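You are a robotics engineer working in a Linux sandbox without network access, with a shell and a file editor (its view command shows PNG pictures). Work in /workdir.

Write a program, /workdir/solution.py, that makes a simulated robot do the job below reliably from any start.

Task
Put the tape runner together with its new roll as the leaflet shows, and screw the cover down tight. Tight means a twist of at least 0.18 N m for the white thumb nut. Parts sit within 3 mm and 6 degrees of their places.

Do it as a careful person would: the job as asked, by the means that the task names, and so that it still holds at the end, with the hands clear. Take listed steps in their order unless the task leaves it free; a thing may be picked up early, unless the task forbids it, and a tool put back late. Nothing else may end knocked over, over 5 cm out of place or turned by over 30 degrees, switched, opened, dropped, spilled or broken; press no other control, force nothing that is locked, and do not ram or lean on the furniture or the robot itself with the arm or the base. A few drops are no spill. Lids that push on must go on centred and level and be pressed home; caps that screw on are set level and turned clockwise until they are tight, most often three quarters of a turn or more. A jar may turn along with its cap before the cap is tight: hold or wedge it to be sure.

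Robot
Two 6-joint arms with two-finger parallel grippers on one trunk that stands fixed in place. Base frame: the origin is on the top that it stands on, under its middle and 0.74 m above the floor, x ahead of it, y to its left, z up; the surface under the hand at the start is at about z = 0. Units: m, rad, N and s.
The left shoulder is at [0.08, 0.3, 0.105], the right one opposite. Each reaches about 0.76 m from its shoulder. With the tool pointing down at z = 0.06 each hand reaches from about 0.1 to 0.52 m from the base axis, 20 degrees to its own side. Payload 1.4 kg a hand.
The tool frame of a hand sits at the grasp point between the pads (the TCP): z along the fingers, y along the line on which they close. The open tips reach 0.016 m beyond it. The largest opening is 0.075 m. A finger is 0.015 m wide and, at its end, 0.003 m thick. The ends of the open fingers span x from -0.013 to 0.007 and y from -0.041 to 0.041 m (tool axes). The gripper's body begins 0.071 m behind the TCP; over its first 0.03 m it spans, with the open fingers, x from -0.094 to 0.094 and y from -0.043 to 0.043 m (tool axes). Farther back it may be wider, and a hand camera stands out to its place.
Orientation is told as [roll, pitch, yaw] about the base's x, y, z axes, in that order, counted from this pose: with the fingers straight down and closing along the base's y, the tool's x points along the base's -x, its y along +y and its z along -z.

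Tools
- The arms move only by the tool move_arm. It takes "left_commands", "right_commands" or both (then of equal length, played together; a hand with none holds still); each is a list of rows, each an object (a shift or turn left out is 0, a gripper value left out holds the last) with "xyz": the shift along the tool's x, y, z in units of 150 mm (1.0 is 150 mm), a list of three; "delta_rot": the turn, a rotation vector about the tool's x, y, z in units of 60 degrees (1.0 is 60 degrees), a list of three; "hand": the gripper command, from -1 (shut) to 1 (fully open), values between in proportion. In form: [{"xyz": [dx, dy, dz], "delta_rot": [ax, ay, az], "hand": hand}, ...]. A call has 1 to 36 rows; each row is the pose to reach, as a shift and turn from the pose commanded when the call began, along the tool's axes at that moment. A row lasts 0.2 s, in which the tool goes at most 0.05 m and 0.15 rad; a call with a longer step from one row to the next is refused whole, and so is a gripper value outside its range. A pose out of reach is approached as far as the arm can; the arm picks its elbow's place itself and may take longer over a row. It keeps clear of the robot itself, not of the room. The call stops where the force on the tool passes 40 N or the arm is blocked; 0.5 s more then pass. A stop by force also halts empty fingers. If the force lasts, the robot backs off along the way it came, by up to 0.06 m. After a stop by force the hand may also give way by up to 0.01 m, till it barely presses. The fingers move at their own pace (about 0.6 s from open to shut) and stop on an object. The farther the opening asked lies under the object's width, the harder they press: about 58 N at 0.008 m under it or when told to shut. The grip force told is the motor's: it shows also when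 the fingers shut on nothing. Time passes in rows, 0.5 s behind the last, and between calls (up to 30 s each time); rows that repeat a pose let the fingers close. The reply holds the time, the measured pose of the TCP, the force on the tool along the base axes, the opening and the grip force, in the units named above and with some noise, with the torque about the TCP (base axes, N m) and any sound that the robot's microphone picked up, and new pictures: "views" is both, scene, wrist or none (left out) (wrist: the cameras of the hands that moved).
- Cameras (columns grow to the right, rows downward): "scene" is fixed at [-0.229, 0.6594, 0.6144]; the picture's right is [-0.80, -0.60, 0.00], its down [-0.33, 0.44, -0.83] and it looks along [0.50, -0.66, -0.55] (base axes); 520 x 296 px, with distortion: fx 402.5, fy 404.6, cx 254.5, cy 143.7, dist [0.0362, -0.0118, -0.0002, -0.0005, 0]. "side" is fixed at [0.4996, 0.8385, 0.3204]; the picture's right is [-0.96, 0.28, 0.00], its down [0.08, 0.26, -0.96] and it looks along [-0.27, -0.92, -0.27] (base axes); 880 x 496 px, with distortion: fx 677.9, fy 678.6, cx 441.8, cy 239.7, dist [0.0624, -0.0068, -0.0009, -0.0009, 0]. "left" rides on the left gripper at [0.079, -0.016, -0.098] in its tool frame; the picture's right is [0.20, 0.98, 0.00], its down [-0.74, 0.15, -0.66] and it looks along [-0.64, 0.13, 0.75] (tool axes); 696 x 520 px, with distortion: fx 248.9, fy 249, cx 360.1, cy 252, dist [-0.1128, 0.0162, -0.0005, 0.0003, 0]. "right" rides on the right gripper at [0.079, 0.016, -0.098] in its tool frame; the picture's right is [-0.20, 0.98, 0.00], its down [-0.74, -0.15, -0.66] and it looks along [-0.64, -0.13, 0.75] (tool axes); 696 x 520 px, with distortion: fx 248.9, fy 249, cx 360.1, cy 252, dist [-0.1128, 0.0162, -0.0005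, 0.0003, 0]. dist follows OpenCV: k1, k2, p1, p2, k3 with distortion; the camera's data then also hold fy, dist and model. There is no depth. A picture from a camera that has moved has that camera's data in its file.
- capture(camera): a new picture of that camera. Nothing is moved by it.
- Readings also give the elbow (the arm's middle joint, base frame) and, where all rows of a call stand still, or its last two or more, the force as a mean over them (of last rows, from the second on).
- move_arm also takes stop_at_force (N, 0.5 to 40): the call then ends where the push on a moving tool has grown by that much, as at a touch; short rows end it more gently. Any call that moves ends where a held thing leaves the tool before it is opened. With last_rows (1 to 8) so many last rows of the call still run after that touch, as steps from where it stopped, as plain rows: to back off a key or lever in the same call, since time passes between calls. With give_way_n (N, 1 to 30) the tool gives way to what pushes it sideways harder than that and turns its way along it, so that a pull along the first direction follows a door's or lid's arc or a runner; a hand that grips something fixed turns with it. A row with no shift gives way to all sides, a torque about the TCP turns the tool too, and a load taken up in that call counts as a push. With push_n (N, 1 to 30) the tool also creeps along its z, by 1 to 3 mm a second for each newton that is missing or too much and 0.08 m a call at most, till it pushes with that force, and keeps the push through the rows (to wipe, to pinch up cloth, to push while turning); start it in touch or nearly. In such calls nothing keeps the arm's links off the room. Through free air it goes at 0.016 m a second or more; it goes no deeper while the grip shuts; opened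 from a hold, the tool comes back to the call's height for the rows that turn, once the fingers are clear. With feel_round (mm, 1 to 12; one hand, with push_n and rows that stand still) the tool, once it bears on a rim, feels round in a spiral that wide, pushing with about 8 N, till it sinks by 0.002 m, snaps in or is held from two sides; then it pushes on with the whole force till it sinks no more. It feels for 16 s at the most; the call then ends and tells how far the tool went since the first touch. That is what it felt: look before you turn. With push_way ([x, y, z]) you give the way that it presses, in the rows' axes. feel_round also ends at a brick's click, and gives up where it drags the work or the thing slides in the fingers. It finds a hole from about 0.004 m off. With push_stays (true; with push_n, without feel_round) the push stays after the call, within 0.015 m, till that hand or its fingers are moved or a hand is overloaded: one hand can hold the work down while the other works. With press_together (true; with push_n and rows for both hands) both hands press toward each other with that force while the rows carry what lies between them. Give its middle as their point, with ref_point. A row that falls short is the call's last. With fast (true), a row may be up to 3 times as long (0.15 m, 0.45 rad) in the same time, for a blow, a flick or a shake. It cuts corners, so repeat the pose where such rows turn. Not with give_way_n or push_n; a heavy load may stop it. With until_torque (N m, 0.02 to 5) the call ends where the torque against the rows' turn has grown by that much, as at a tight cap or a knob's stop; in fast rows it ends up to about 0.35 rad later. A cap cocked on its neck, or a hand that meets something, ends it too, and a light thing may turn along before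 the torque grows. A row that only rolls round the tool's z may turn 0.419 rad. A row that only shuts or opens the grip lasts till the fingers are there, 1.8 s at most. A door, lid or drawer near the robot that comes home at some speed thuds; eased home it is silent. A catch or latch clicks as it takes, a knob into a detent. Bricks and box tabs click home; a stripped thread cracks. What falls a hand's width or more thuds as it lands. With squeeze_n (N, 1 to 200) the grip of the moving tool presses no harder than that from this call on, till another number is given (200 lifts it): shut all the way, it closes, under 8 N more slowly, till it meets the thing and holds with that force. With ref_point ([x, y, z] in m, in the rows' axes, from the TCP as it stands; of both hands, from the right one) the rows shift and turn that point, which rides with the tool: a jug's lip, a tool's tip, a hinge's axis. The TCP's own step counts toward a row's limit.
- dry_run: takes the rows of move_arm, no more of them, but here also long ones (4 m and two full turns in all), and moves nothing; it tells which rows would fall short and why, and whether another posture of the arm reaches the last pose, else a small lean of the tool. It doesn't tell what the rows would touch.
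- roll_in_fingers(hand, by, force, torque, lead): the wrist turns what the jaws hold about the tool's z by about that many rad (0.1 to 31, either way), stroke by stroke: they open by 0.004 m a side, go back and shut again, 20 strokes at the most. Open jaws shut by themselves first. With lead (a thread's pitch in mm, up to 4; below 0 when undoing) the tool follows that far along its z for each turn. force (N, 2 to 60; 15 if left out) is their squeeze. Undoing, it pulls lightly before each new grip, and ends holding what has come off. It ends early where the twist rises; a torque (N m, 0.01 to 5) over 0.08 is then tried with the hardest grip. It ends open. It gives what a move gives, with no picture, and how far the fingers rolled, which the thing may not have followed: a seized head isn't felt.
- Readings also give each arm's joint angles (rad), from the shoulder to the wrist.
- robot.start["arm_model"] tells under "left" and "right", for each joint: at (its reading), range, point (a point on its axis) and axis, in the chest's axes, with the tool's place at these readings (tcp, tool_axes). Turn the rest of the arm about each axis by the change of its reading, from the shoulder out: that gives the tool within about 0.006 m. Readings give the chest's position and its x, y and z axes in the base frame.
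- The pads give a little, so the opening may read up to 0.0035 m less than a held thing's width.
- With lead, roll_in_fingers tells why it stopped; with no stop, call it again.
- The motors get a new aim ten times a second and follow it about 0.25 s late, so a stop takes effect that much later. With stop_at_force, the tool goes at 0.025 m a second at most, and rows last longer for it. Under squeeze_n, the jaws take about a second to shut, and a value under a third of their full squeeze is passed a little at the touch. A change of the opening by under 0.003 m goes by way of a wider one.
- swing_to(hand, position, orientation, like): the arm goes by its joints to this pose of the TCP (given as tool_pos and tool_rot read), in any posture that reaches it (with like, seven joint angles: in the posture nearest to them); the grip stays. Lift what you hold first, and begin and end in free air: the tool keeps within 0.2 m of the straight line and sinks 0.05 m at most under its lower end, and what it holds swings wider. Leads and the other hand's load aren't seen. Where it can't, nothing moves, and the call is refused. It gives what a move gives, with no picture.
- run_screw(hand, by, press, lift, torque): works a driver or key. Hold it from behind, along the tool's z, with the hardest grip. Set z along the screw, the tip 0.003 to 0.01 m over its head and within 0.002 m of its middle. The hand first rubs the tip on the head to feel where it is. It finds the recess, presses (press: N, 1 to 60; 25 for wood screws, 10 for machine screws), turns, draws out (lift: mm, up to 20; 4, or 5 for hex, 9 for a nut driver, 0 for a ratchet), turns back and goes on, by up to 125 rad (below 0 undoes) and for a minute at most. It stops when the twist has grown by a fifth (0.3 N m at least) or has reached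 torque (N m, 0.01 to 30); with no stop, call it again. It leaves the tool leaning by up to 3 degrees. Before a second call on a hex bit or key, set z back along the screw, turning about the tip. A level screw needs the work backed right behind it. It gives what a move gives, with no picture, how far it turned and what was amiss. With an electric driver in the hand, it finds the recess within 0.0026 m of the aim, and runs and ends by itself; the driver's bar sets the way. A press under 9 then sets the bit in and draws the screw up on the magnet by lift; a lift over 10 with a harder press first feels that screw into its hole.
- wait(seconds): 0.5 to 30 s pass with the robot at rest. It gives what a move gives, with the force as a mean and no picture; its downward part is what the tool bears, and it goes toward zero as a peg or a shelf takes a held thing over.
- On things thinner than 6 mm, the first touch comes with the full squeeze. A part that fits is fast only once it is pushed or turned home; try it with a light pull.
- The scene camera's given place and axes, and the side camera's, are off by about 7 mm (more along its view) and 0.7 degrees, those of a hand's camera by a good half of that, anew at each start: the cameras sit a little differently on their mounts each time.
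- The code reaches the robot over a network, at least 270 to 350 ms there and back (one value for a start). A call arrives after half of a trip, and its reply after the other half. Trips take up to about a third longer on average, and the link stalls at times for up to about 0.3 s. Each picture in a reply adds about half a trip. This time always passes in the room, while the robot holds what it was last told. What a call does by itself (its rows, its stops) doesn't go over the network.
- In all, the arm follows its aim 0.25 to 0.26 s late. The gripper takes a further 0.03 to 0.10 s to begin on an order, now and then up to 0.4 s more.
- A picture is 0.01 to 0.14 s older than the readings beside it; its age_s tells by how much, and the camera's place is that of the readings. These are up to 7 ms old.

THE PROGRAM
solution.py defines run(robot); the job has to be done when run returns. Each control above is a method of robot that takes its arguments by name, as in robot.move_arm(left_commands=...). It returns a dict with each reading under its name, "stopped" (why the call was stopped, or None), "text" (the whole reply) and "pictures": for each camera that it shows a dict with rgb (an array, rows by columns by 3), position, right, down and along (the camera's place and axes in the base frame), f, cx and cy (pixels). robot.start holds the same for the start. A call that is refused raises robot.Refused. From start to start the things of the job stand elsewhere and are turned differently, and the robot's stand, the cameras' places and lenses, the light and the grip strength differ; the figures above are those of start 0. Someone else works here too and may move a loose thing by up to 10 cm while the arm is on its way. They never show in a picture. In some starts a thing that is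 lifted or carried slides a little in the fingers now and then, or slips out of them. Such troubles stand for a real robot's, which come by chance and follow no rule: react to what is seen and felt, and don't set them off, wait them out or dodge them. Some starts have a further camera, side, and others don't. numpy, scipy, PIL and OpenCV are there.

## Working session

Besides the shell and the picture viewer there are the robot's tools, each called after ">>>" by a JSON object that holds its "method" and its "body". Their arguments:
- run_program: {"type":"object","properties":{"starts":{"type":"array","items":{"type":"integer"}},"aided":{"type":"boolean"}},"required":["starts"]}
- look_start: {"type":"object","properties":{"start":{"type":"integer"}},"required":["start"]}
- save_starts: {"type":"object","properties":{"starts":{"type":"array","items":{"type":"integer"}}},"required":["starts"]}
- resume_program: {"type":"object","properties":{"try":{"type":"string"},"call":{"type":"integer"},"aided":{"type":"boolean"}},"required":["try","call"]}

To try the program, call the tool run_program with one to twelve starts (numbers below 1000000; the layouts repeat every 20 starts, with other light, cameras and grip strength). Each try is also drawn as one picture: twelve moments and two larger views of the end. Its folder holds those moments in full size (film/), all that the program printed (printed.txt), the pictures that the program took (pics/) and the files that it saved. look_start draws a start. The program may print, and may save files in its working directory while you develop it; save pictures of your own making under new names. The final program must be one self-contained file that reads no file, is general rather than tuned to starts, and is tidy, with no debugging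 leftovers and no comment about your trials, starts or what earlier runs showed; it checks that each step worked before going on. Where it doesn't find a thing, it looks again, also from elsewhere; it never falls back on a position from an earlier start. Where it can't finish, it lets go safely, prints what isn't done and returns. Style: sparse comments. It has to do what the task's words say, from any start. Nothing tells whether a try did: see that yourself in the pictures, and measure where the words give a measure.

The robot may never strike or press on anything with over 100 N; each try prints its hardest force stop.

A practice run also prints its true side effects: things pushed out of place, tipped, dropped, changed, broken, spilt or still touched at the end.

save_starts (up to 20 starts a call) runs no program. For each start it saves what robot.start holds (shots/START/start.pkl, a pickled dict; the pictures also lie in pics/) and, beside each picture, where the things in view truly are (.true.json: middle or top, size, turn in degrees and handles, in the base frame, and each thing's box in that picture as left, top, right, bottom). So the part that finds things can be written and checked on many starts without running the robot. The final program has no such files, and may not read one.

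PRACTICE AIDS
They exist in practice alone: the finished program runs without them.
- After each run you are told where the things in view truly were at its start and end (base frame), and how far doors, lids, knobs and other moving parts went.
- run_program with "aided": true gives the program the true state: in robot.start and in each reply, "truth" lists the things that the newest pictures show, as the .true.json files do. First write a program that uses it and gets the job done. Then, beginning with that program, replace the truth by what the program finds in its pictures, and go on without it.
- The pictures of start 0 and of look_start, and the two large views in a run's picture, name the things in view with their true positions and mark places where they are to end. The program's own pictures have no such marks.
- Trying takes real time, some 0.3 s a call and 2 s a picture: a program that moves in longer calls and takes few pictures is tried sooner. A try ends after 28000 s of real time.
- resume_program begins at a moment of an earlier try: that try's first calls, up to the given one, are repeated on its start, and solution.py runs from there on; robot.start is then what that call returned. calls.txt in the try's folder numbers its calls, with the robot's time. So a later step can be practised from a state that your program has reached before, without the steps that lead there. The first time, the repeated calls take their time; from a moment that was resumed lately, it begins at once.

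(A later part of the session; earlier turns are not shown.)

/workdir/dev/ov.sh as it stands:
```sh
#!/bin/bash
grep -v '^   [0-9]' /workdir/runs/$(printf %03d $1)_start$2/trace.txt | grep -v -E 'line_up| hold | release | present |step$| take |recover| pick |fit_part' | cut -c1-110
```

>>> {"method": "run_program", "body": {"starts": [80,81,82,83,84,85,86,87,88,91,94,96], "aided": true}}

```text
start 80: the program ran to its end; ended at 666 s after 353 calls; force stops 0; side effects: none; picture: runs/027_start80/film.png
truly, at the start (base frame, m): tape runner case middle [0.28, 0.048, 0.033], turned -90.0 degrees; large drive wheel middle [0.424, 0.046, 0.021], turned -133.0 degrees; small drive wheel middle [0.459, 0.333, 0.021], turned -79.0 degrees; new tape roll middle [0.21, 0.296, 0.016], turned 146.0 degrees; red winding spool middle [0.384, 0.203, 0.016], turned -56.0 degrees; black nose roller middle [0.195, -0.03, 0.018], turned 76.0 degrees; green guide roller middle [0.16, -0.185, 0.01], turned -94.0 degrees; tape runner cover middle [0.366, -0.196, 0.031], turned -122.0 degrees; white thumb nut middle [0.229, -0.09, 0.015], turned 99.0 degrees; runner project board middle [0.32, 0.04, 0.004], turned -90.0 degrees; leaflet middle [0.586, 0.045, 0.133], turned -90.0 degrees
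truly, at the end (base frame, m): tape runner case middle [0.28, 0.051, 0.033], turned -92.0 degrees; small drive wheel middle [0.28, 0.058, 0.026], turned -67.0 degrees; new tape roll middle [0.278, 0.008, 0.026], turned 39.0 degrees; red winding spool middle [0.28, 0.057, 0.026], turned -107.0 degrees; black nose roller middle [0.283, 0.132, 0.023], turned 89.0 degrees; green guide roller middle [0.286, 0.097, 0.023], turned -37.0 degrees; tape runner cover middle [0.28, 0.051, 0.035], turned -92.0 degrees; white thumb nut middle [0.278, 0.007, 0.051], turned 119.0 degrees; runner project board middle [0.32, 0.04, 0.004], turned -90.0 degrees
Setback: the right hand was stopped: stopped in row 11 (right hand): the held thing left the tool; the commanded pose is now the measured one.
The cover has slipped out.
The thumb nut takes 0.37 N m more than in running down.
The tape runner is put together and its cover is screwed down tight.
calls 353 pics 97 cpu 46

start 81: the program ran to its end; ended at 682 s after 369 calls; force stops 0; side effects: none; picture: runs/027_start81/film.png
truly, at the start (base frame, m): tape runner case middle [0.212, -0.035, 0.031], turned -84.0 degrees; large drive wheel middle [0.244, 0.287, 0.021], turned -77.0 degrees; small drive wheel middle [0.337, 0.302, 0.021], turned 70.0 degrees; new tape roll middle [0.485, 0.158, 0.016], turned 4.0 degrees; red winding spool middle [0.458, 0.324, 0.016], turned 146.0 degrees; black nose roller middle [0.382, 0.171, 0.018], turned -33.0 degrees; green guide roller middle [0.456, 0.109, 0.018], turned -79.0 degrees; tape runner cover middle [0.445, -0.021, 0.031], turned -90.0 degrees; white thumb nut middle [0.164, -0.171, 0.007], turned 165.0 degrees; runner project board middle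 [0.37, 0.09, 0.004], turned -90.0 degrees; leaflet middle [0.633, 0.11, 0.133], turned -91.0 degrees
truly, at the end (base frame, m): tape runner case middle [0.279, -0.026, 0.033], turned -83.0 degrees; large drive wheel middle [0.285, -0.07, 0.026], turned -161.0 degrees; small drive wheel middle [0.278, -0.02, 0.026], turned 32.0 degrees; new tape roll middle [0.285, -0.069, 0.026], turned -49.0 degrees; red winding spool middle [0.277, -0.02, 0.026], turned 152.0 degrees; black nose roller middle [0.269, 0.055, 0.023], turned -71.0 degrees; green guide roller middle [0.278, 0.02, 0.023], turned -102.0 degrees; tape runner cover middle [0.279, -0.027, 0.035], turned -83.0 degrees; white thumb nut middle [0.284, -0.07, 0.051], turned 151.0 degrees; runner project board middle [0.37, 0.09, 0.004], turned -90.0 degrees
The thumb nut takes 0.34 N m more than in running down.
The tape runner is put together and its cover is screwed down tight.
calls 369 pics 104 cpu 46

start 82: the program ran to its end; ended at 722 s after 375 calls; force stops 0; side effects: none; picture: runs/027_start82/film.png
truly, at the start (base frame, m): tape runner case middle [0.223, -0.006, 0.033], turned -47.0 degrees; large drive wheel middle [0.301, 0.399, 0.013], turned -77.0 degrees; small drive wheel middle [0.305, 0.126, 0.021], turned -55.0 degrees; new tape roll middle [0.199, 0.199, 0.012], turned -53.0 degrees; red winding spool middle [0.504, 0.148, 0.016], turned 95.0 degrees; black nose roller middle [0.234, -0.303, 0.01], turned -92.0 degrees; green guide roller middle [0.223, -0.161, 0.018], turned -169.0 degrees; tape runner cover middle [0.424, -0.2, 0.031], turned -65.0 degrees; white thumb nut middle [0.295, -0.176, 0.015], turned -114.0 degrees; runner project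 board middle [0.362, 0.036, 0.004], turned -91.0 degrees; leaflet middle [0.638, 0.027, 0.133], turned -89.0 degrees
truly, at the end (base frame, m): tape runner case middle [0.273, -0.005, 0.033], turned -63.0 degrees; large drive wheel middle [0.292, -0.044, 0.026], turned -155.0 degrees; small drive wheel middle [0.27, 0.001, 0.026], turned -72.0 degrees; new tape roll middle [0.292, -0.045, 0.026], turned -159.0 degrees; red winding spool middle [0.27, 0.0, 0.026], turned 62.0 degrees; black nose roller middle [0.236, 0.067, 0.023], turned -63.0 degrees; green guide roller middle [0.256, 0.038, 0.023], turned 177.0 degrees; tape runner cover middle [0.273, -0.006, 0.035], turned -63.0 degrees; white thumb nut middle [0.293, -0.044, 0.051], turned -168.0 degrees; runner project board middle [0.362, 0.036, 0.004], turned -91.0 degrees
The thumb nut takes 0.37 N m more than in running down.
The tape runner is put together and its cover is screwed down tight.
calls 375 pics 114 cpu 63

start 83: the program ran to its end; ended at 673 s after 352 calls; force stops 0; side effects: none; picture: runs/027_start83/film.png
truly, at the start (base frame, m): tape runner case middle [0.217, 0.188, 0.033], turned -1.0 degrees; large drive wheel middle [0.471, 0.277, 0.021], turned -107.0 degrees; small drive wheel middle [0.327, 0.079, 0.021], turned -60.0 degrees; new tape roll middle [0.339, 0.436, 0.016], turned 28.0 degrees; red winding spool middle [0.41, 0.113, 0.016], turned 86.0 degrees; black nose roller middle [0.271, -0.071, 0.018], turned 19.0 degrees; green guide roller middle [0.45, 0.146, 0.018], turned -44.0 degrees; tape runner cover middle [0.373, -0.061, 0.031], turned -86.0 degrees; white thumb nut middle [0.286, -0.193, 0.007], turned 51.0 degrees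; runner project board middle [0.363, 0.214, 0.004], turned -90.0 degrees; leaflet middle [0.633, 0.186, 0.133], turned -93.0 degrees
truly, at the end (base frame, m): tape runner case middle [0.262, 0.045, 0.033], turned -84.0 degrees; large drive wheel middle [0.266, 0.001, 0.026], turned -176.0 degrees; small drive wheel middle [0.261, 0.051, 0.026], turned -85.0 degrees; new tape roll middle [0.267, 0.0, 0.026], turned -56.0 degrees; red winding spool middle [0.261, 0.051, 0.026], turned 32.0 degrees; black nose roller middle [0.254, 0.126, 0.023], turned 23.0 degrees; green guide roller middle [0.263, 0.091, 0.023], turned -144.0 degrees; tape runner cover middle [0.262, 0.044, 0.035], turned -85.0 degrees; white thumb nut middle [0.266, 0.001, 0.051], turned 37.0 degrees; runner project board middle [0.362, 0.215, 0.004], turned -90.0 degrees; leaflet middle [0.633, 0.186, 0.133], turned -93.0 degrees
The thumb nut takes 0.33 N m more than in running down.
The tape runner is put together and its cover is screwed down tight.
calls 352 pics 101 cpu 46

start 84: the program ran to its end; ended at 747 s after 402 calls; force stops 0; side effects: none; picture: runs/027_start84/film.png
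truly, at the start (base frame, m): tape runner case middle [0.266, 0.128, 0.033], turned -76.0 degrees; large drive wheel middle [0.28, 0.339, 0.021], turned -73.0 degrees; small drive wheel middle [0.243, 0.266, 0.021], turned 88.0 degrees; new tape roll middle [0.251, 0.445, 0.013], turned -77.0 degrees; red winding spool middle [0.372, 0.485, 0.008], turned 48.0 degrees; black nose roller middle [0.2, -0.034, 0.009], turned -100.0 degrees; green guide roller middle [0.429, 0.138, 0.018], turned -77.0 degrees; tape runner cover middle [0.446, 0.018, 0.031], turned -91.0 degrees; white thumb nut middle [0.22, 0.0, 0.012], turned -124.0 degrees; runner project board middle [0.372, 0.13, 0.004], turned -91.0 degrees; leaflet middle [0.639, 0.172, 0.133], turned -92.0 degrees
truly, at the end (base frame, m): tape runner case middle [0.258, 0.132, 0.033], turned -81.0 degrees; large drive wheel middle [0.265, 0.089, 0.026], turned -139.0 degrees; small drive wheel middle [0.257, 0.139, 0.026], turned 38.0 degrees; new tape roll middle [0.264, 0.088, 0.026], turned 143.0 degrees; red winding spool middle [0.257, 0.139, 0.026], turned -77.0 degrees; black nose roller middle [0.246, 0.212, 0.023], turned -85.0 degrees; green guide roller middle [0.257, 0.178, 0.023], turned -23.0 degrees; tape runner cover middle [0.258, 0.131, 0.035], turned -81.0 degrees; white thumb nut middle [0.265, 0.089, 0.051], turned -24.0 degrees; runner project board middle [0.371, 0.131, 0.004], turned -91.0 degrees; leaflet middle [0.639, 0.172, 0.133], turned -92.0 degrees
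The thumb nut takes 0.32 N m more than in running down.
The tape runner is put together and its cover is screwed down tight.
calls 402 pics 116 cpu 60

start 85: the program ran to its end; ended at 624 s after 332 calls; force stops 0; side effects: none; picture: runs/027_start85/film.png
truly, at the start (base frame, m): tape runner case middle [0.207, 0.072, 0.033], turned -6.0 degrees; large drive wheel middle [0.209, 0.26, 0.021], turned 115.0 degrees; small drive wheel middle [0.423, 0.232, 0.021], turned -145.0 degrees; new tape roll middle [0.281, 0.41, 0.008], turned -27.0 degrees; red winding spool middle [0.395, 0.112, 0.016], turned -145.0 degrees; black nose roller middle [0.174, -0.205, 0.018], turned -169.0 degrees; green guide roller middle [0.362, -0.236, 0.018], turned 76.0 degrees; tape runner cover middle [0.378, -0.075, 0.031], turned -74.0 degrees; white thumb nut middle [0.252, -0.097, 0.015], turned 80.0 degrees; runner project board middle [0.321, 0.019, 0.004], turned -91.0 degrees; leaflet middle [0.585, 0.04, 0.133], turned -90.0 degrees
truly, at the end (base frame, m): tape runner case middle [0.232, 0.016, 0.033], turned -84.0 degrees; large drive wheel middle [0.237, -0.028, 0.026], turned 3.0 degrees; small drive wheel middle [0.232, 0.023, 0.026], turned 162.0 degrees; new tape roll middle [0.237, -0.027, 0.026], turned -125.0 degrees; red winding spool middle [0.232, 0.023, 0.026], turned 179.0 degrees; black nose roller middle [0.223, 0.097, 0.023], turned -114.0 degrees; green guide roller middle [0.232, 0.062, 0.023], turned 128.0 degrees; tape runner cover middle [0.232, 0.016, 0.035], turned -84.0 degrees; white thumb nut middle [0.237, -0.027, 0.051], turned 20.0 degrees; runner project board middle [0.321, 0.019, 0.004], turned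 -91.0 degrees
The thumb nut takes 0.34 N m more than in running down.
The tape runner is put together and its cover is screwed down tight.
calls 332 pics 96 cpu 44

start 86: the program ran to its end; ended at 674 s after 344 calls; force stops 0; side effects: none; picture: runs/027_start86/film.png
truly, at the start (base frame, m): tape runner case middle [0.205, 0.052, 0.031], turned 8.0 degrees; large drive wheel middle [0.366, 0.253, 0.021], turned -118.0 degrees; small drive wheel middle [0.501, -0.164, 0.021], turned 169.0 degrees; new tape roll middle [0.244, 0.239, 0.016], turned 46.0 degrees; red winding spool middle [0.426, 0.163, 0.016], turned -70.0 degrees; black nose roller middle [0.348, -0.066, 0.018], turned 1.0 degrees; green guide roller middle [0.385, -0.2, 0.018], turned -50.0 degrees; tape runner cover middle [0.315, -0.347, 0.023], turned -8.0 degrees; white thumb nut middle [0.3, -0.113, 0.015], turned -128.0 degrees; runner project board middle [0.375, 0.0, 0.004], turned -90.0 degrees; leaflet middle [0.635, -0.01, 0.133], turned -90.0 degrees
truly, at the end (base frame, m): tape runner case middle [0.27, 0.027, 0.033], turned 76.0 degrees; large drive wheel middle [0.281, 0.069, 0.026], turned -163.0 degrees; small drive wheel middle [0.268, 0.021, 0.026], turned -146.0 degrees; new tape roll middle [0.281, 0.069, 0.026], turned -29.0 degrees; red winding spool middle [0.268, 0.021, 0.026], turned -159.0 degrees; black nose roller middle [0.25, -0.052, 0.023], turned 32.0 degrees; green guide roller middle [0.254, -0.017, 0.023], turned -3.0 degrees; tape runner cover middle [0.27, 0.027, 0.035], turned 76.0 degrees; white thumb nut middle [0.281, 0.069, 0.051], turned -149.0 degrees; runner project board middle [0.375, 0.0, 0.004],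 turned -90.0 degrees
The thumb nut takes 0.32 N m more than in running down.
The tape runner is put together and its cover is screwed down tight.
calls 344 pics 97 cpu 45

start 87: the program ran to its end; ended at 722 s after 364 calls; force stops 0; side effects: none; picture: runs/027_start87/film.png
truly, at the start (base frame, m): tape runner case middle [0.282, 0.084, 0.033], turned 12.0 degrees; large drive wheel middle [0.402, 0.34, 0.017], turned -138.0 degrees; small drive wheel middle [0.22, 0.261, 0.017], turned -107.0 degrees; new tape roll middle [0.336, 0.232, 0.016], turned 131.0 degrees; red winding spool middle [0.251, 0.326, 0.012], turned -39.0 degrees; black nose roller middle [0.153, -0.316, 0.01], turned 166.0 degrees; green guide roller middle [0.366, -0.106, 0.018], turned -23.0 degrees; tape runner cover middle [0.466, -0.066, 0.031], turned 83.0 degrees; white thumb nut middle [0.251, -0.235, 0.015], turned -71.0 degrees; runner project board middle [0.37, 0.014, 0.004], turned -91.0 degrees; leaflet middle [0.635, -0.01, 0.133], turned -90.0 degrees
truly, at the end (base frame, m): tape runner case middle [0.26, 0.024, 0.033], turned 70.0 degrees; large drive wheel middle [0.275, 0.065, 0.026], turned 74.0 degrees; small drive wheel middle [0.257, 0.018, 0.026], turned 143.0 degrees; new tape roll middle [0.275, 0.065, 0.026], turned 85.0 degrees; red winding spool middle [0.257, 0.018, 0.026], turned 168.0 degrees; black nose roller middle [0.232, -0.052, 0.023], turned 179.0 degrees; green guide roller middle [0.239, -0.018, 0.023], turned -10.0 degrees; tape runner cover middle [0.26, 0.024, 0.035], turned 70.0 degrees; white thumb nut middle [0.275, 0.065, 0.051], turned -47.0 degrees; runner project board middle [0.369, 0.014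, 0.004], turned -91.0 degrees
The thumb nut takes 0.37 N m more than in running down.
The tape runner is put together and its cover is screwed down tight.
calls 364 pics 108 cpu 58

start 88: the program ran to its end; ended at 684 s after 346 calls; force stops 0; side effects: none; picture: runs/027_start88/film.png
truly, at the start (base frame, m): tape runner case middle [0.212, -0.008, 0.032], turned 18.0 degrees; large drive wheel middle [0.399, 0.293, 0.02], turned 60.0 degrees; small drive wheel middle [0.412, -0.041, 0.021], turned 178.0 degrees; new tape roll middle [0.357, 0.161, 0.016], turned -16.0 degrees; red winding spool middle [0.229, 0.178, 0.016], turned -121.0 degrees; black nose roller middle [0.47, 0.054, 0.018], turned 67.0 degrees; green guide roller middle [0.429, -0.116, 0.018], turned -132.0 degrees; tape runner cover middle [0.359, -0.35, 0.028], turned -142.0 degrees; white thumb nut middle [0.182, -0.142, 0.007], turned 5.0 degrees; runner project board middle [0.37, -0.01, 0.004], turned -90.0 degrees; leaflet middle [0.636, -0.018, 0.133], turned -91.0 degrees
truly, at the end (base frame, m): tape runner case middle [0.274, -0.023, 0.033], turned -88.0 degrees; large drive wheel middle [0.276, -0.067, 0.026], turned -43.0 degrees; small drive wheel middle [0.274, -0.016, 0.026], turned 179.0 degrees; new tape roll middle [0.277, -0.067, 0.026], turned -59.0 degrees; red winding spool middle [0.274, -0.015, 0.026], turned -134.0 degrees; black nose roller middle [0.271, 0.059, 0.023], turned 23.0 degrees; green guide roller middle [0.277, 0.024, 0.023], turned -103.0 degrees; tape runner cover middle [0.274, -0.023, 0.035], turned -88.0 degrees; white thumb nut middle [0.276, -0.066, 0.051], turned 20.0 degrees; runner project board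 middle [0.37, -0.01, 0.004], turned -90.0 degrees
The thumb nut takes 0.33 N m more than in running down.
The tape runner is put together and its cover is screwed down tight.
calls 346 pics 101 cpu 48

start 91: the program ran to its end; ended at 731 s after 388 calls; force stops 0; side effects: none; picture: runs/027_start91/film.png
truly, at the start (base frame, m): tape runner case middle [0.237, 0.167, 0.033], turned 12.0 degrees; large drive wheel middle [0.427, 0.337, 0.021], turned -82.0 degrees; small drive wheel middle [0.216, 0.413, 0.018], turned 164.0 degrees; new tape roll middle [0.43, 0.22, 0.016], turned 118.0 degrees; red winding spool middle [0.364, 0.51, 0.008], turned -15.0 degrees; black nose roller middle [0.208, -0.021, 0.009], turned -92.0 degrees; green guide roller middle [0.359, 0.264, 0.018], turned 98.0 degrees; tape runner cover middle [0.445, 0.029, 0.031], turned -90.0 degrees; white thumb nut middle [0.227, -0.082, 0.015], turned -157.0 degrees; runner project board middle [0.37, 0.14, 0.004], turned -90.0 degrees; leaflet middle [0.631, 0.165, 0.133], turned -91.0 degrees
truly, at the end (base frame, m): tape runner case middle [0.287, 0.001, 0.033], turned -63.0 degrees; large drive wheel middle [0.306, -0.038, 0.026], turned -145.0 degrees; small drive wheel middle [0.283, 0.007, 0.026], turned 117.0 degrees; new tape roll middle [0.306, -0.038, 0.026], turned 70.0 degrees; red winding spool middle [0.283, 0.007, 0.026], turned -153.0 degrees; black nose roller middle [0.25, 0.074, 0.023], turned 122.0 degrees; green guide roller middle [0.271, 0.045, 0.023], turned 37.0 degrees; tape runner cover middle [0.287, 0.0, 0.035], turned -63.0 degrees; white thumb nut middle [0.307, -0.038, 0.051], turned 168.0 degrees; runner project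 board middle [0.37, 0.14, 0.004], turned -90.0 degrees; leaflet middle [0.631, 0.165, 0.133], turned -91.0 degrees
The thumb nut takes 0.36 N m more than in running down.
The tape runner is put together and its cover is screwed down tight.
calls 388 pics 111 cpu 53

start 94: the program ran to its end; ended at 417 s after 216 calls; force stops 0; side effects: none; picture: runs/027_start94/film.png
truly, at the start (base frame, m): tape runner case middle [0.238, -0.012, 0.033], turned 63.0 degrees; large drive wheel middle [0.438, 0.15, 0.021], turned -84.0 degrees; small drive wheel middle [0.289, 0.231, 0.021], turned -174.0 degrees; new tape roll middle [0.537, 0.332, 0.008], turned 28.0 degrees; red winding spool middle [0.494, 0.218, 0.016], turned -115.0 degrees; black nose roller middle [0.425, 0.065, 0.018], turned -70.0 degrees; green guide roller middle [0.531, -0.124, 0.007], turned -82.0 degrees; tape runner cover middle [0.445, -0.121, 0.031], turned -90.0 degrees; white thumb nut middle [0.262, -0.205, 0.015], turned -16.0 degrees; runner project board middle [0.37, -0.01, 0.004], turned -90.0 degrees; leaflet middle [0.643, 0.001, 0.133], turned -90.0 degrees
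truly, at the end (base frame, m): tape runner case middle [0.281, -0.012, 0.033], turned -79.0 degrees; large drive wheel middle [0.29, -0.055, 0.026], turned -136.0 degrees; small drive wheel middle [0.28, -0.005, 0.026], turned 135.0 degrees; new tape roll middle [0.29, -0.055, 0.026], turned 8.0 degrees; red winding spool middle [0.28, -0.005, 0.026], turned -105.0 degrees; black nose roller middle [0.425, 0.065, 0.018], turned -70.0 degrees; green guide roller middle [0.531, -0.124, 0.007], turned -82.0 degrees; tape runner cover middle [0.446, -0.112, 0.031], turned -89.0 degrees; white thumb nut middle [0.262, -0.205, 0.015], turned -16.0 degrees; runner project board middle [0.37, -0.01, 0.004], turned -90.0 degrees
Setback: the tape roll is not to be found.
Setback: the right hand was stopped: stopped in row 8 (right hand): the held thing left the tool; the commanded pose is now the measured one.
The cover has slipped out.
Setback: there is no way to get on.
Setback: there is no way to get on.
Setback: there is no way to get on.
Setback: there is no way to get on.
Setback: there is no way to get on.
Setback: there is no way to get on.
Setback: there is no way to get on.
Not done: fitting the guide roller, fitting the nose roller, fitting the cover, fitting the thumb nut, tightening the thumb nut
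calls 216 pics 74 cpu 65

start 96: the program ran to its end; ended at 706 s after 352 calls; force stops 0; side effects: none; picture: runs/027_start96/film.png
truly, at the start (base frame, m): tape runner case middle [0.197, -0.037, 0.031], turned -12.0 degrees; large drive wheel middle [0.214, 0.279, 0.019], turned -28.0 degrees; small drive wheel middle [0.444, 0.103, 0.021], turned 36.0 degrees; new tape roll middle [0.355, 0.186, 0.016], turned 84.0 degrees; red winding spool middle [0.231, 0.089, 0.016], turned -168.0 degrees; black nose roller middle [0.241, -0.315, 0.01], turned 21.0 degrees; green guide roller middle [0.27, -0.144, 0.018], turned -91.0 degrees; tape runner cover middle [0.445, -0.071, 0.031], turned -90.0 degrees; white thumb nut middle [0.342, -0.147, 0.015], turned -118.0 degrees; runner project board middle [0.37, 0.04, 0.004], turned -90.0 degrees; leaflet middle [0.634, 0.102, 0.133], turned -91.0 degrees
truly, at the end (base frame, m): tape runner case middle [0.289, -0.031, 0.033], turned -92.0 degrees; large drive wheel middle [0.288, -0.075, 0.026], turned 120.0 degrees; small drive wheel middle [0.29, -0.024, 0.026], turned -11.0 degrees; new tape roll middle [0.288, -0.074, 0.026], turned -37.0 degrees; red winding spool middle [0.29, -0.024, 0.026], turned 161.0 degrees; black nose roller middle [0.292, 0.05, 0.023], turned 167.0 degrees; green guide roller middle [0.296, 0.015, 0.023], turned -63.0 degrees; tape runner cover middle [0.289, -0.031, 0.035], turned -92.0 degrees; white thumb nut middle [0.288, -0.075, 0.051], turned -144.0 degrees; runner project board middle [0.37, 0.04, 0.004], turned -90.0 degrees
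The thumb nut takes 0.34 N m more than in running down.
The tape runner is put together and its cover is screwed down tight.
calls 352 pics 104 cpu 55
```

```bash
cd /workdir; dev/ov.sh 27 94 | head -120; cat dev/t_pick.py dev/t_step.py dev/lib.py
```

```text
#0 survey
#37 take_case
   plan case cost1.3 right pitch 0->0 yaw 122->-20 to [288. -63.   8.] 1.5s
#45 put_down right .
#51 take_part small wheel
   plan small wheel cost1.0 left pitch -0->0 yaw -5->-55 to [279. -13.  13.] 1.2s
#76 take_part large wheel
   plan large wheel cost1.3 left pitch -8->-8 yaw -17->-67 to [289. -62.  14.] 1.1s
#93 take_part spool
   plan spool cost1.5 left pitch 0->0 yaw -81->-56 to [280. -13.  18.] 1.1s
Setback: the tape roll is not to be found.
#157 take_part tape roll
   plan tape roll cost3.0 left pitch 8->7 yaw -114->-134 to [288. -63.  18.] 0.6s
#186 take_part guide roller
   plan guide roller none
   plan guide roller none
   plan guide roller none
   plan guide roller none
#186 clear . . guide roller
   plan cover cost3.6 right pitch -16->-16 yaw 90->70 to [145. -16.   0.] 0.5s
#196 put_down right .
Setback: the right hand was stopped: stopped in row 8 (right hand): the held thing left the tool; the commande
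The cover has slipped out.
#201 take_part guide roller
   plan guide roller none
   plan guide roller none
   plan guide roller none
   plan guide roller none
#201 clear . . guide roller
Setback: there is no way to get on.
#203 take_part guide roller
   plan guide roller none
   plan guide roller none
   plan guide roller none
   plan guide roller none
#203 clear . . guide roller
Setback: there is no way to get on.
#205 take_part guide roller
   plan guide roller none
   plan guide roller none
   plan guide roller none
   plan guide roller none
#205 clear . . guide roller
Setback: there is no way to get on.
#207 take_part guide roller
   plan guide roller none
   plan guide roller none
   plan guide roller none
   plan guide roller none
#207 clear . . guide roller
Setback: there is no way to get on.
#209 take_part guide roller
   plan guide roller none
   plan guide roller none
   plan guide roller none
   plan guide roller none
#209 clear . . guide roller
Setback: there is no way to get on.
#211 take_part guide roller
   plan guide roller none
   plan guide roller none
   plan guide roller none
   plan guide roller none
#211 clear . . guide roller
Setback: there is no way to get on.
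#213 take_part guide roller
   plan guide roller none
   plan guide roller none
   plan guide roller none
   plan guide roller none
#213 clear . . guide roller
Setback: there is no way to get on.
#215 stand_clear
Not done: fitting the guide roller, fitting the nose roller, fitting the cover, fitting the thumb nut, tighten
import sys
exec(open('/workdir/dev/lib.py').read())
np.set_printoptions(precision=3,suppress=True)
R=Run(int(sys.argv[1]),int(sys.argv[2]))
sc=R.sc;k=[k for k in R.states if isinstance(k,tuple)][-1 if len(sys.argv)<6 else int(sys.argv[5])];restore(sc,R.states[k])
t=R.thing(sys.argv[3]);print(k,t.pose,t.stale,t.known,tilt(t.pose)/DEG,t.middle)
print(tru(R.log[k[1]][2]['truth'],t.name))
hand=sc.hands[sys.argv[4]=='r'];shape,T=t.shape,t.pose
obstacles, cloud = sc.obstacles(hand, t, others=False), hand_cloud(gape(shape))
own = Obstacles([(lifted(pose, 1), solid) for pose, solid in t.solids()])
yaws = np.arange(24) * 15 * DEG+ heading(T[2, :2])
print([(round(c,1),round(slant(G)/DEG)) for c,G in sc.pickups(hand,t)])
for pitch in sc.pitches(t):
  for k,yaw in enumerate(yaws):
    for back in (0,2*MM,4*MM):
        G=grasp(shape,yaw,pitch*DEG,back)
        if abs((T@G)[2,1])>.4: continue
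        P=T@G;q,sl=hand.joints(P)
        if sl<0 or hand.headroom(q)<-.015: continue
        print(pitch,k,back,'roll %.2f'%P[2,1],'pitch %.0f yaw %.0f'%(np.arcsin(P[2,0])/DEG,heading(-P[:2,0])/DEG),'slack %.2f room %.3f strain %.1f %.1f'%(sl,hand.headroom(q),sc.strain(hand,P),sc.strain(hand,P,lifted(P,.025),P@shift(z=-HOVER))),'gap %.1f own %.1f'%(obstacles.gap(apply(P,cloud))/MM,own.gap(apply(lifted(P,1),cloud))/MM),'acc %.1f'%sc.access(hand,obstacles,cloud,P,.025))
# what would the program do at these recorded moments?
import sys,time
exec(open('/workdir/dev/lib.py').read())
np.set_printoptions(precision=3,suppress=True)
R=Run(int(sys.argv[1]),int(sys.argv[2]));sc=R.sc
class Done(Exception): pass
f=lambda T:(T[:3,3].round(3),round(np.arcsin(T[2,0])/DEG),round(heading(-T[:2,0])/DEG))
def drive(hand,goal,opening=None):
    if distance(goal,hand.lookout(*PARK))<.01:
        if distance(goal,hand.pose)>.02: hand.q=hand.joints(goal)[0];hand.nudge(np.zeros(18))
        return
    if opening: hand.opening=min(opening,hand.opening)
    print('  drive',hand.side,f(goal),'route',len(sc.route(hand,goal,opening) or []));raise Done
sc.drive=drive
tr=sc.transfer
def transfer(t,*a):
    t0=time.time();r=tr(t,*a)
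    print('  plan',t.name,*((round(r[0],1),r[1].side,f(t.pose@r[2]),'->',f(r[3]@r[2]),'lean',round(tilt(r[3])/DEG)) if r[1] else ('none',)),'%.1fs'%(time.time()-t0));return r
sc.transfer=transfer
for n in sys.argv[3:]:
    restore(sc,R.states[('at',int(n))]);print(n);t0=time.time()
    try:
        for _ in range(2): sc.step()
    except Done: pass
    except Setback as e: print(e)
    print('  %.1fs'%(time.time()-t0))
import glob,pickle,os
for _f in sorted(glob.glob('/workdir/src/[a-y]_*.py')): exec(compile(open(_f).read(),_f,'exec'))
def load(run,start=None):
    return pickle.load(open(glob.glob(f'/workdir/runs/{run:03d}_start{"*" if start is None else start}/log.pkl')[0],'rb'))
def save(im,n='/tmp/a.png'): cv2.imwrite(n,np.ascontiguousarray(np.clip(im,0,255).astype(np.uint8)[...,::-1]))
def zoom(a,s): return cv2.resize(a,None,fx=s,fy=s,interpolation=cv2.INTER_CUBIC)
def tile(ims,n):
    h=max(i.shape[0] for i in ims);w=max(i.shape[1] for i in ims)
    ims=[np.pad(i,((0,h-i.shape[0]),(0,w-i.shape[1]),(0,0))) for i in ims]
    while len(ims)%n: ims.append(ims[0]*0)
    return np.vstack([np.hstack(ims[i:i+n]) for i in range(0,len(ims),n)])
def crop(v,traces,size=300,label='',pad=8,raw=False):
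    p=np.vstack([t.uv for t in traces]);c=(p.min(0)+p.max(0))/2;r=(p.max(0)-p.min(0)).max()/2+pad;s=size/2/r
    M=np.array([[-s,0,size/2+s*c[0]],[0,-s,size/2+s*c[1]]])
    im=np.clip(cv2.warpAffine(v.image,M,(size,size),flags=cv2.INTER_CUBIC),0,255).astype(np.uint8)
    for t in [] if raw else traces:
        off,w=v.find_edges(t.uv,t.normal,1.5,t.rule)
        for u,o,ww in zip(t.uv,off,w):
            cv2.circle(im,tuple(((M@np.r_[u,1])*16).astype(int)),16,((0,255,0) if t.telling else (0,255,255)) if ww>0 and abs(o)<.6 else (255,0,0),-1,cv2.LINE_AA,4)
    cv2.putText(im,label,(2,12),0,.42,(0,0,0),3);cv2.putText(im,label,(2,12),0,.42,(255,255,255));return im
def pic(p):
    if not isinstance(p['rgb'],bytes): return p
    im=cv2.imdecode(np.frombuffer(p['rgb'],np.uint8),1);return {**p,'rgb':im[...,::-1].copy() if p.get('bgr') else im}
class Stub:
    def __init__(s,start): s.start=start
NAMES={'cover':'runner cover','case':'runner case','large wheel':'large','small wheel':'small','tape roll':'new tape','spool':'red','guide roller':'green','nose roller':'black','thumb nut':'nut','board':'board'}
def tru(truth,name):
    t=[x for x in truth if NAMES[name] in x['name']];return t[0] if t else None
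def overlay(sc,hand,view,things=None,s=1):
    im=np.clip(zoom(view.image,s),0,255).astype(np.uint8)
    for t in things or [sc.board]+sc.things:
        if not t.known: continue
        for tr in trace_shape(view,inv(hand.pose@hand.mount)@t.pose,t.shape,sc.blockers(hand,t))[0]:
            off,w=view.find_edges(tr.uv,tr.normal,1.5,tr.rule)
            for u,o,ww in zip(tr.uv,off,w):
                cv2.circle(im,tuple((((u+.5)*s-.5)*16).astype(int)),12,((0,255,0) if tr.telling else (0,255,255)) if ww>0 and abs(o)<.8 else (255,0,0),-1,cv2.LINE_AA,4)
    return np.ascontiguousarray(im[::-1,::-1])
_rec=open('/workdir/dev/rec.py').read()
exec(_rec[:_rec.index('class _Rec')])
class Run:
    def __init__(s,run,start=None):
        s.dir=os.path.dirname(glob.glob(f'/workdir/runs/{run:03d}_start{"*" if start is None else start}/log.pkl')[0])
        s.log=pickle.load(open(s.dir+'/log.pkl','rb'));s.states=pickle.load(open(s.dir+'/states.pkl','rb'))
        st=s.log[0][2];s.sc=Assembler(Stub(st))
        for h in s.sc.hands: h.lens=View(pic(st['pictures'][h.side]))
    def at(s,n):
        "state just before picture n is studied"
        _restore(s.sc,s.states[n]);side=s.log[n][1]['camera']
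        return s.sc,s.sc.hands[side=='right'],View(pic(s.log[n][2]['pictures'][side]))
    def thing(s,name): return next(t for t in s.sc.things+[s.sc.board] if t.name.startswith(name))
    def show(s,n,name,size=400,pad=25,raw=False):
        sc,h,v=s.at(n);t=s.thing(name);f=sc.measure(h,v,t)
        tr=trace_shape(v,f.T,t.shape,sc.blockers(h,t))[0]
        if not tr: tr=trace_shape(v,f.T,t.shape,[])[0]
        return crop(v,tr,size,f'{n} q{f.quality:.2f} sc{f.score:.2f} sh{f.share:.2f} n{f.count}',pad,raw)
restore=_restore
```

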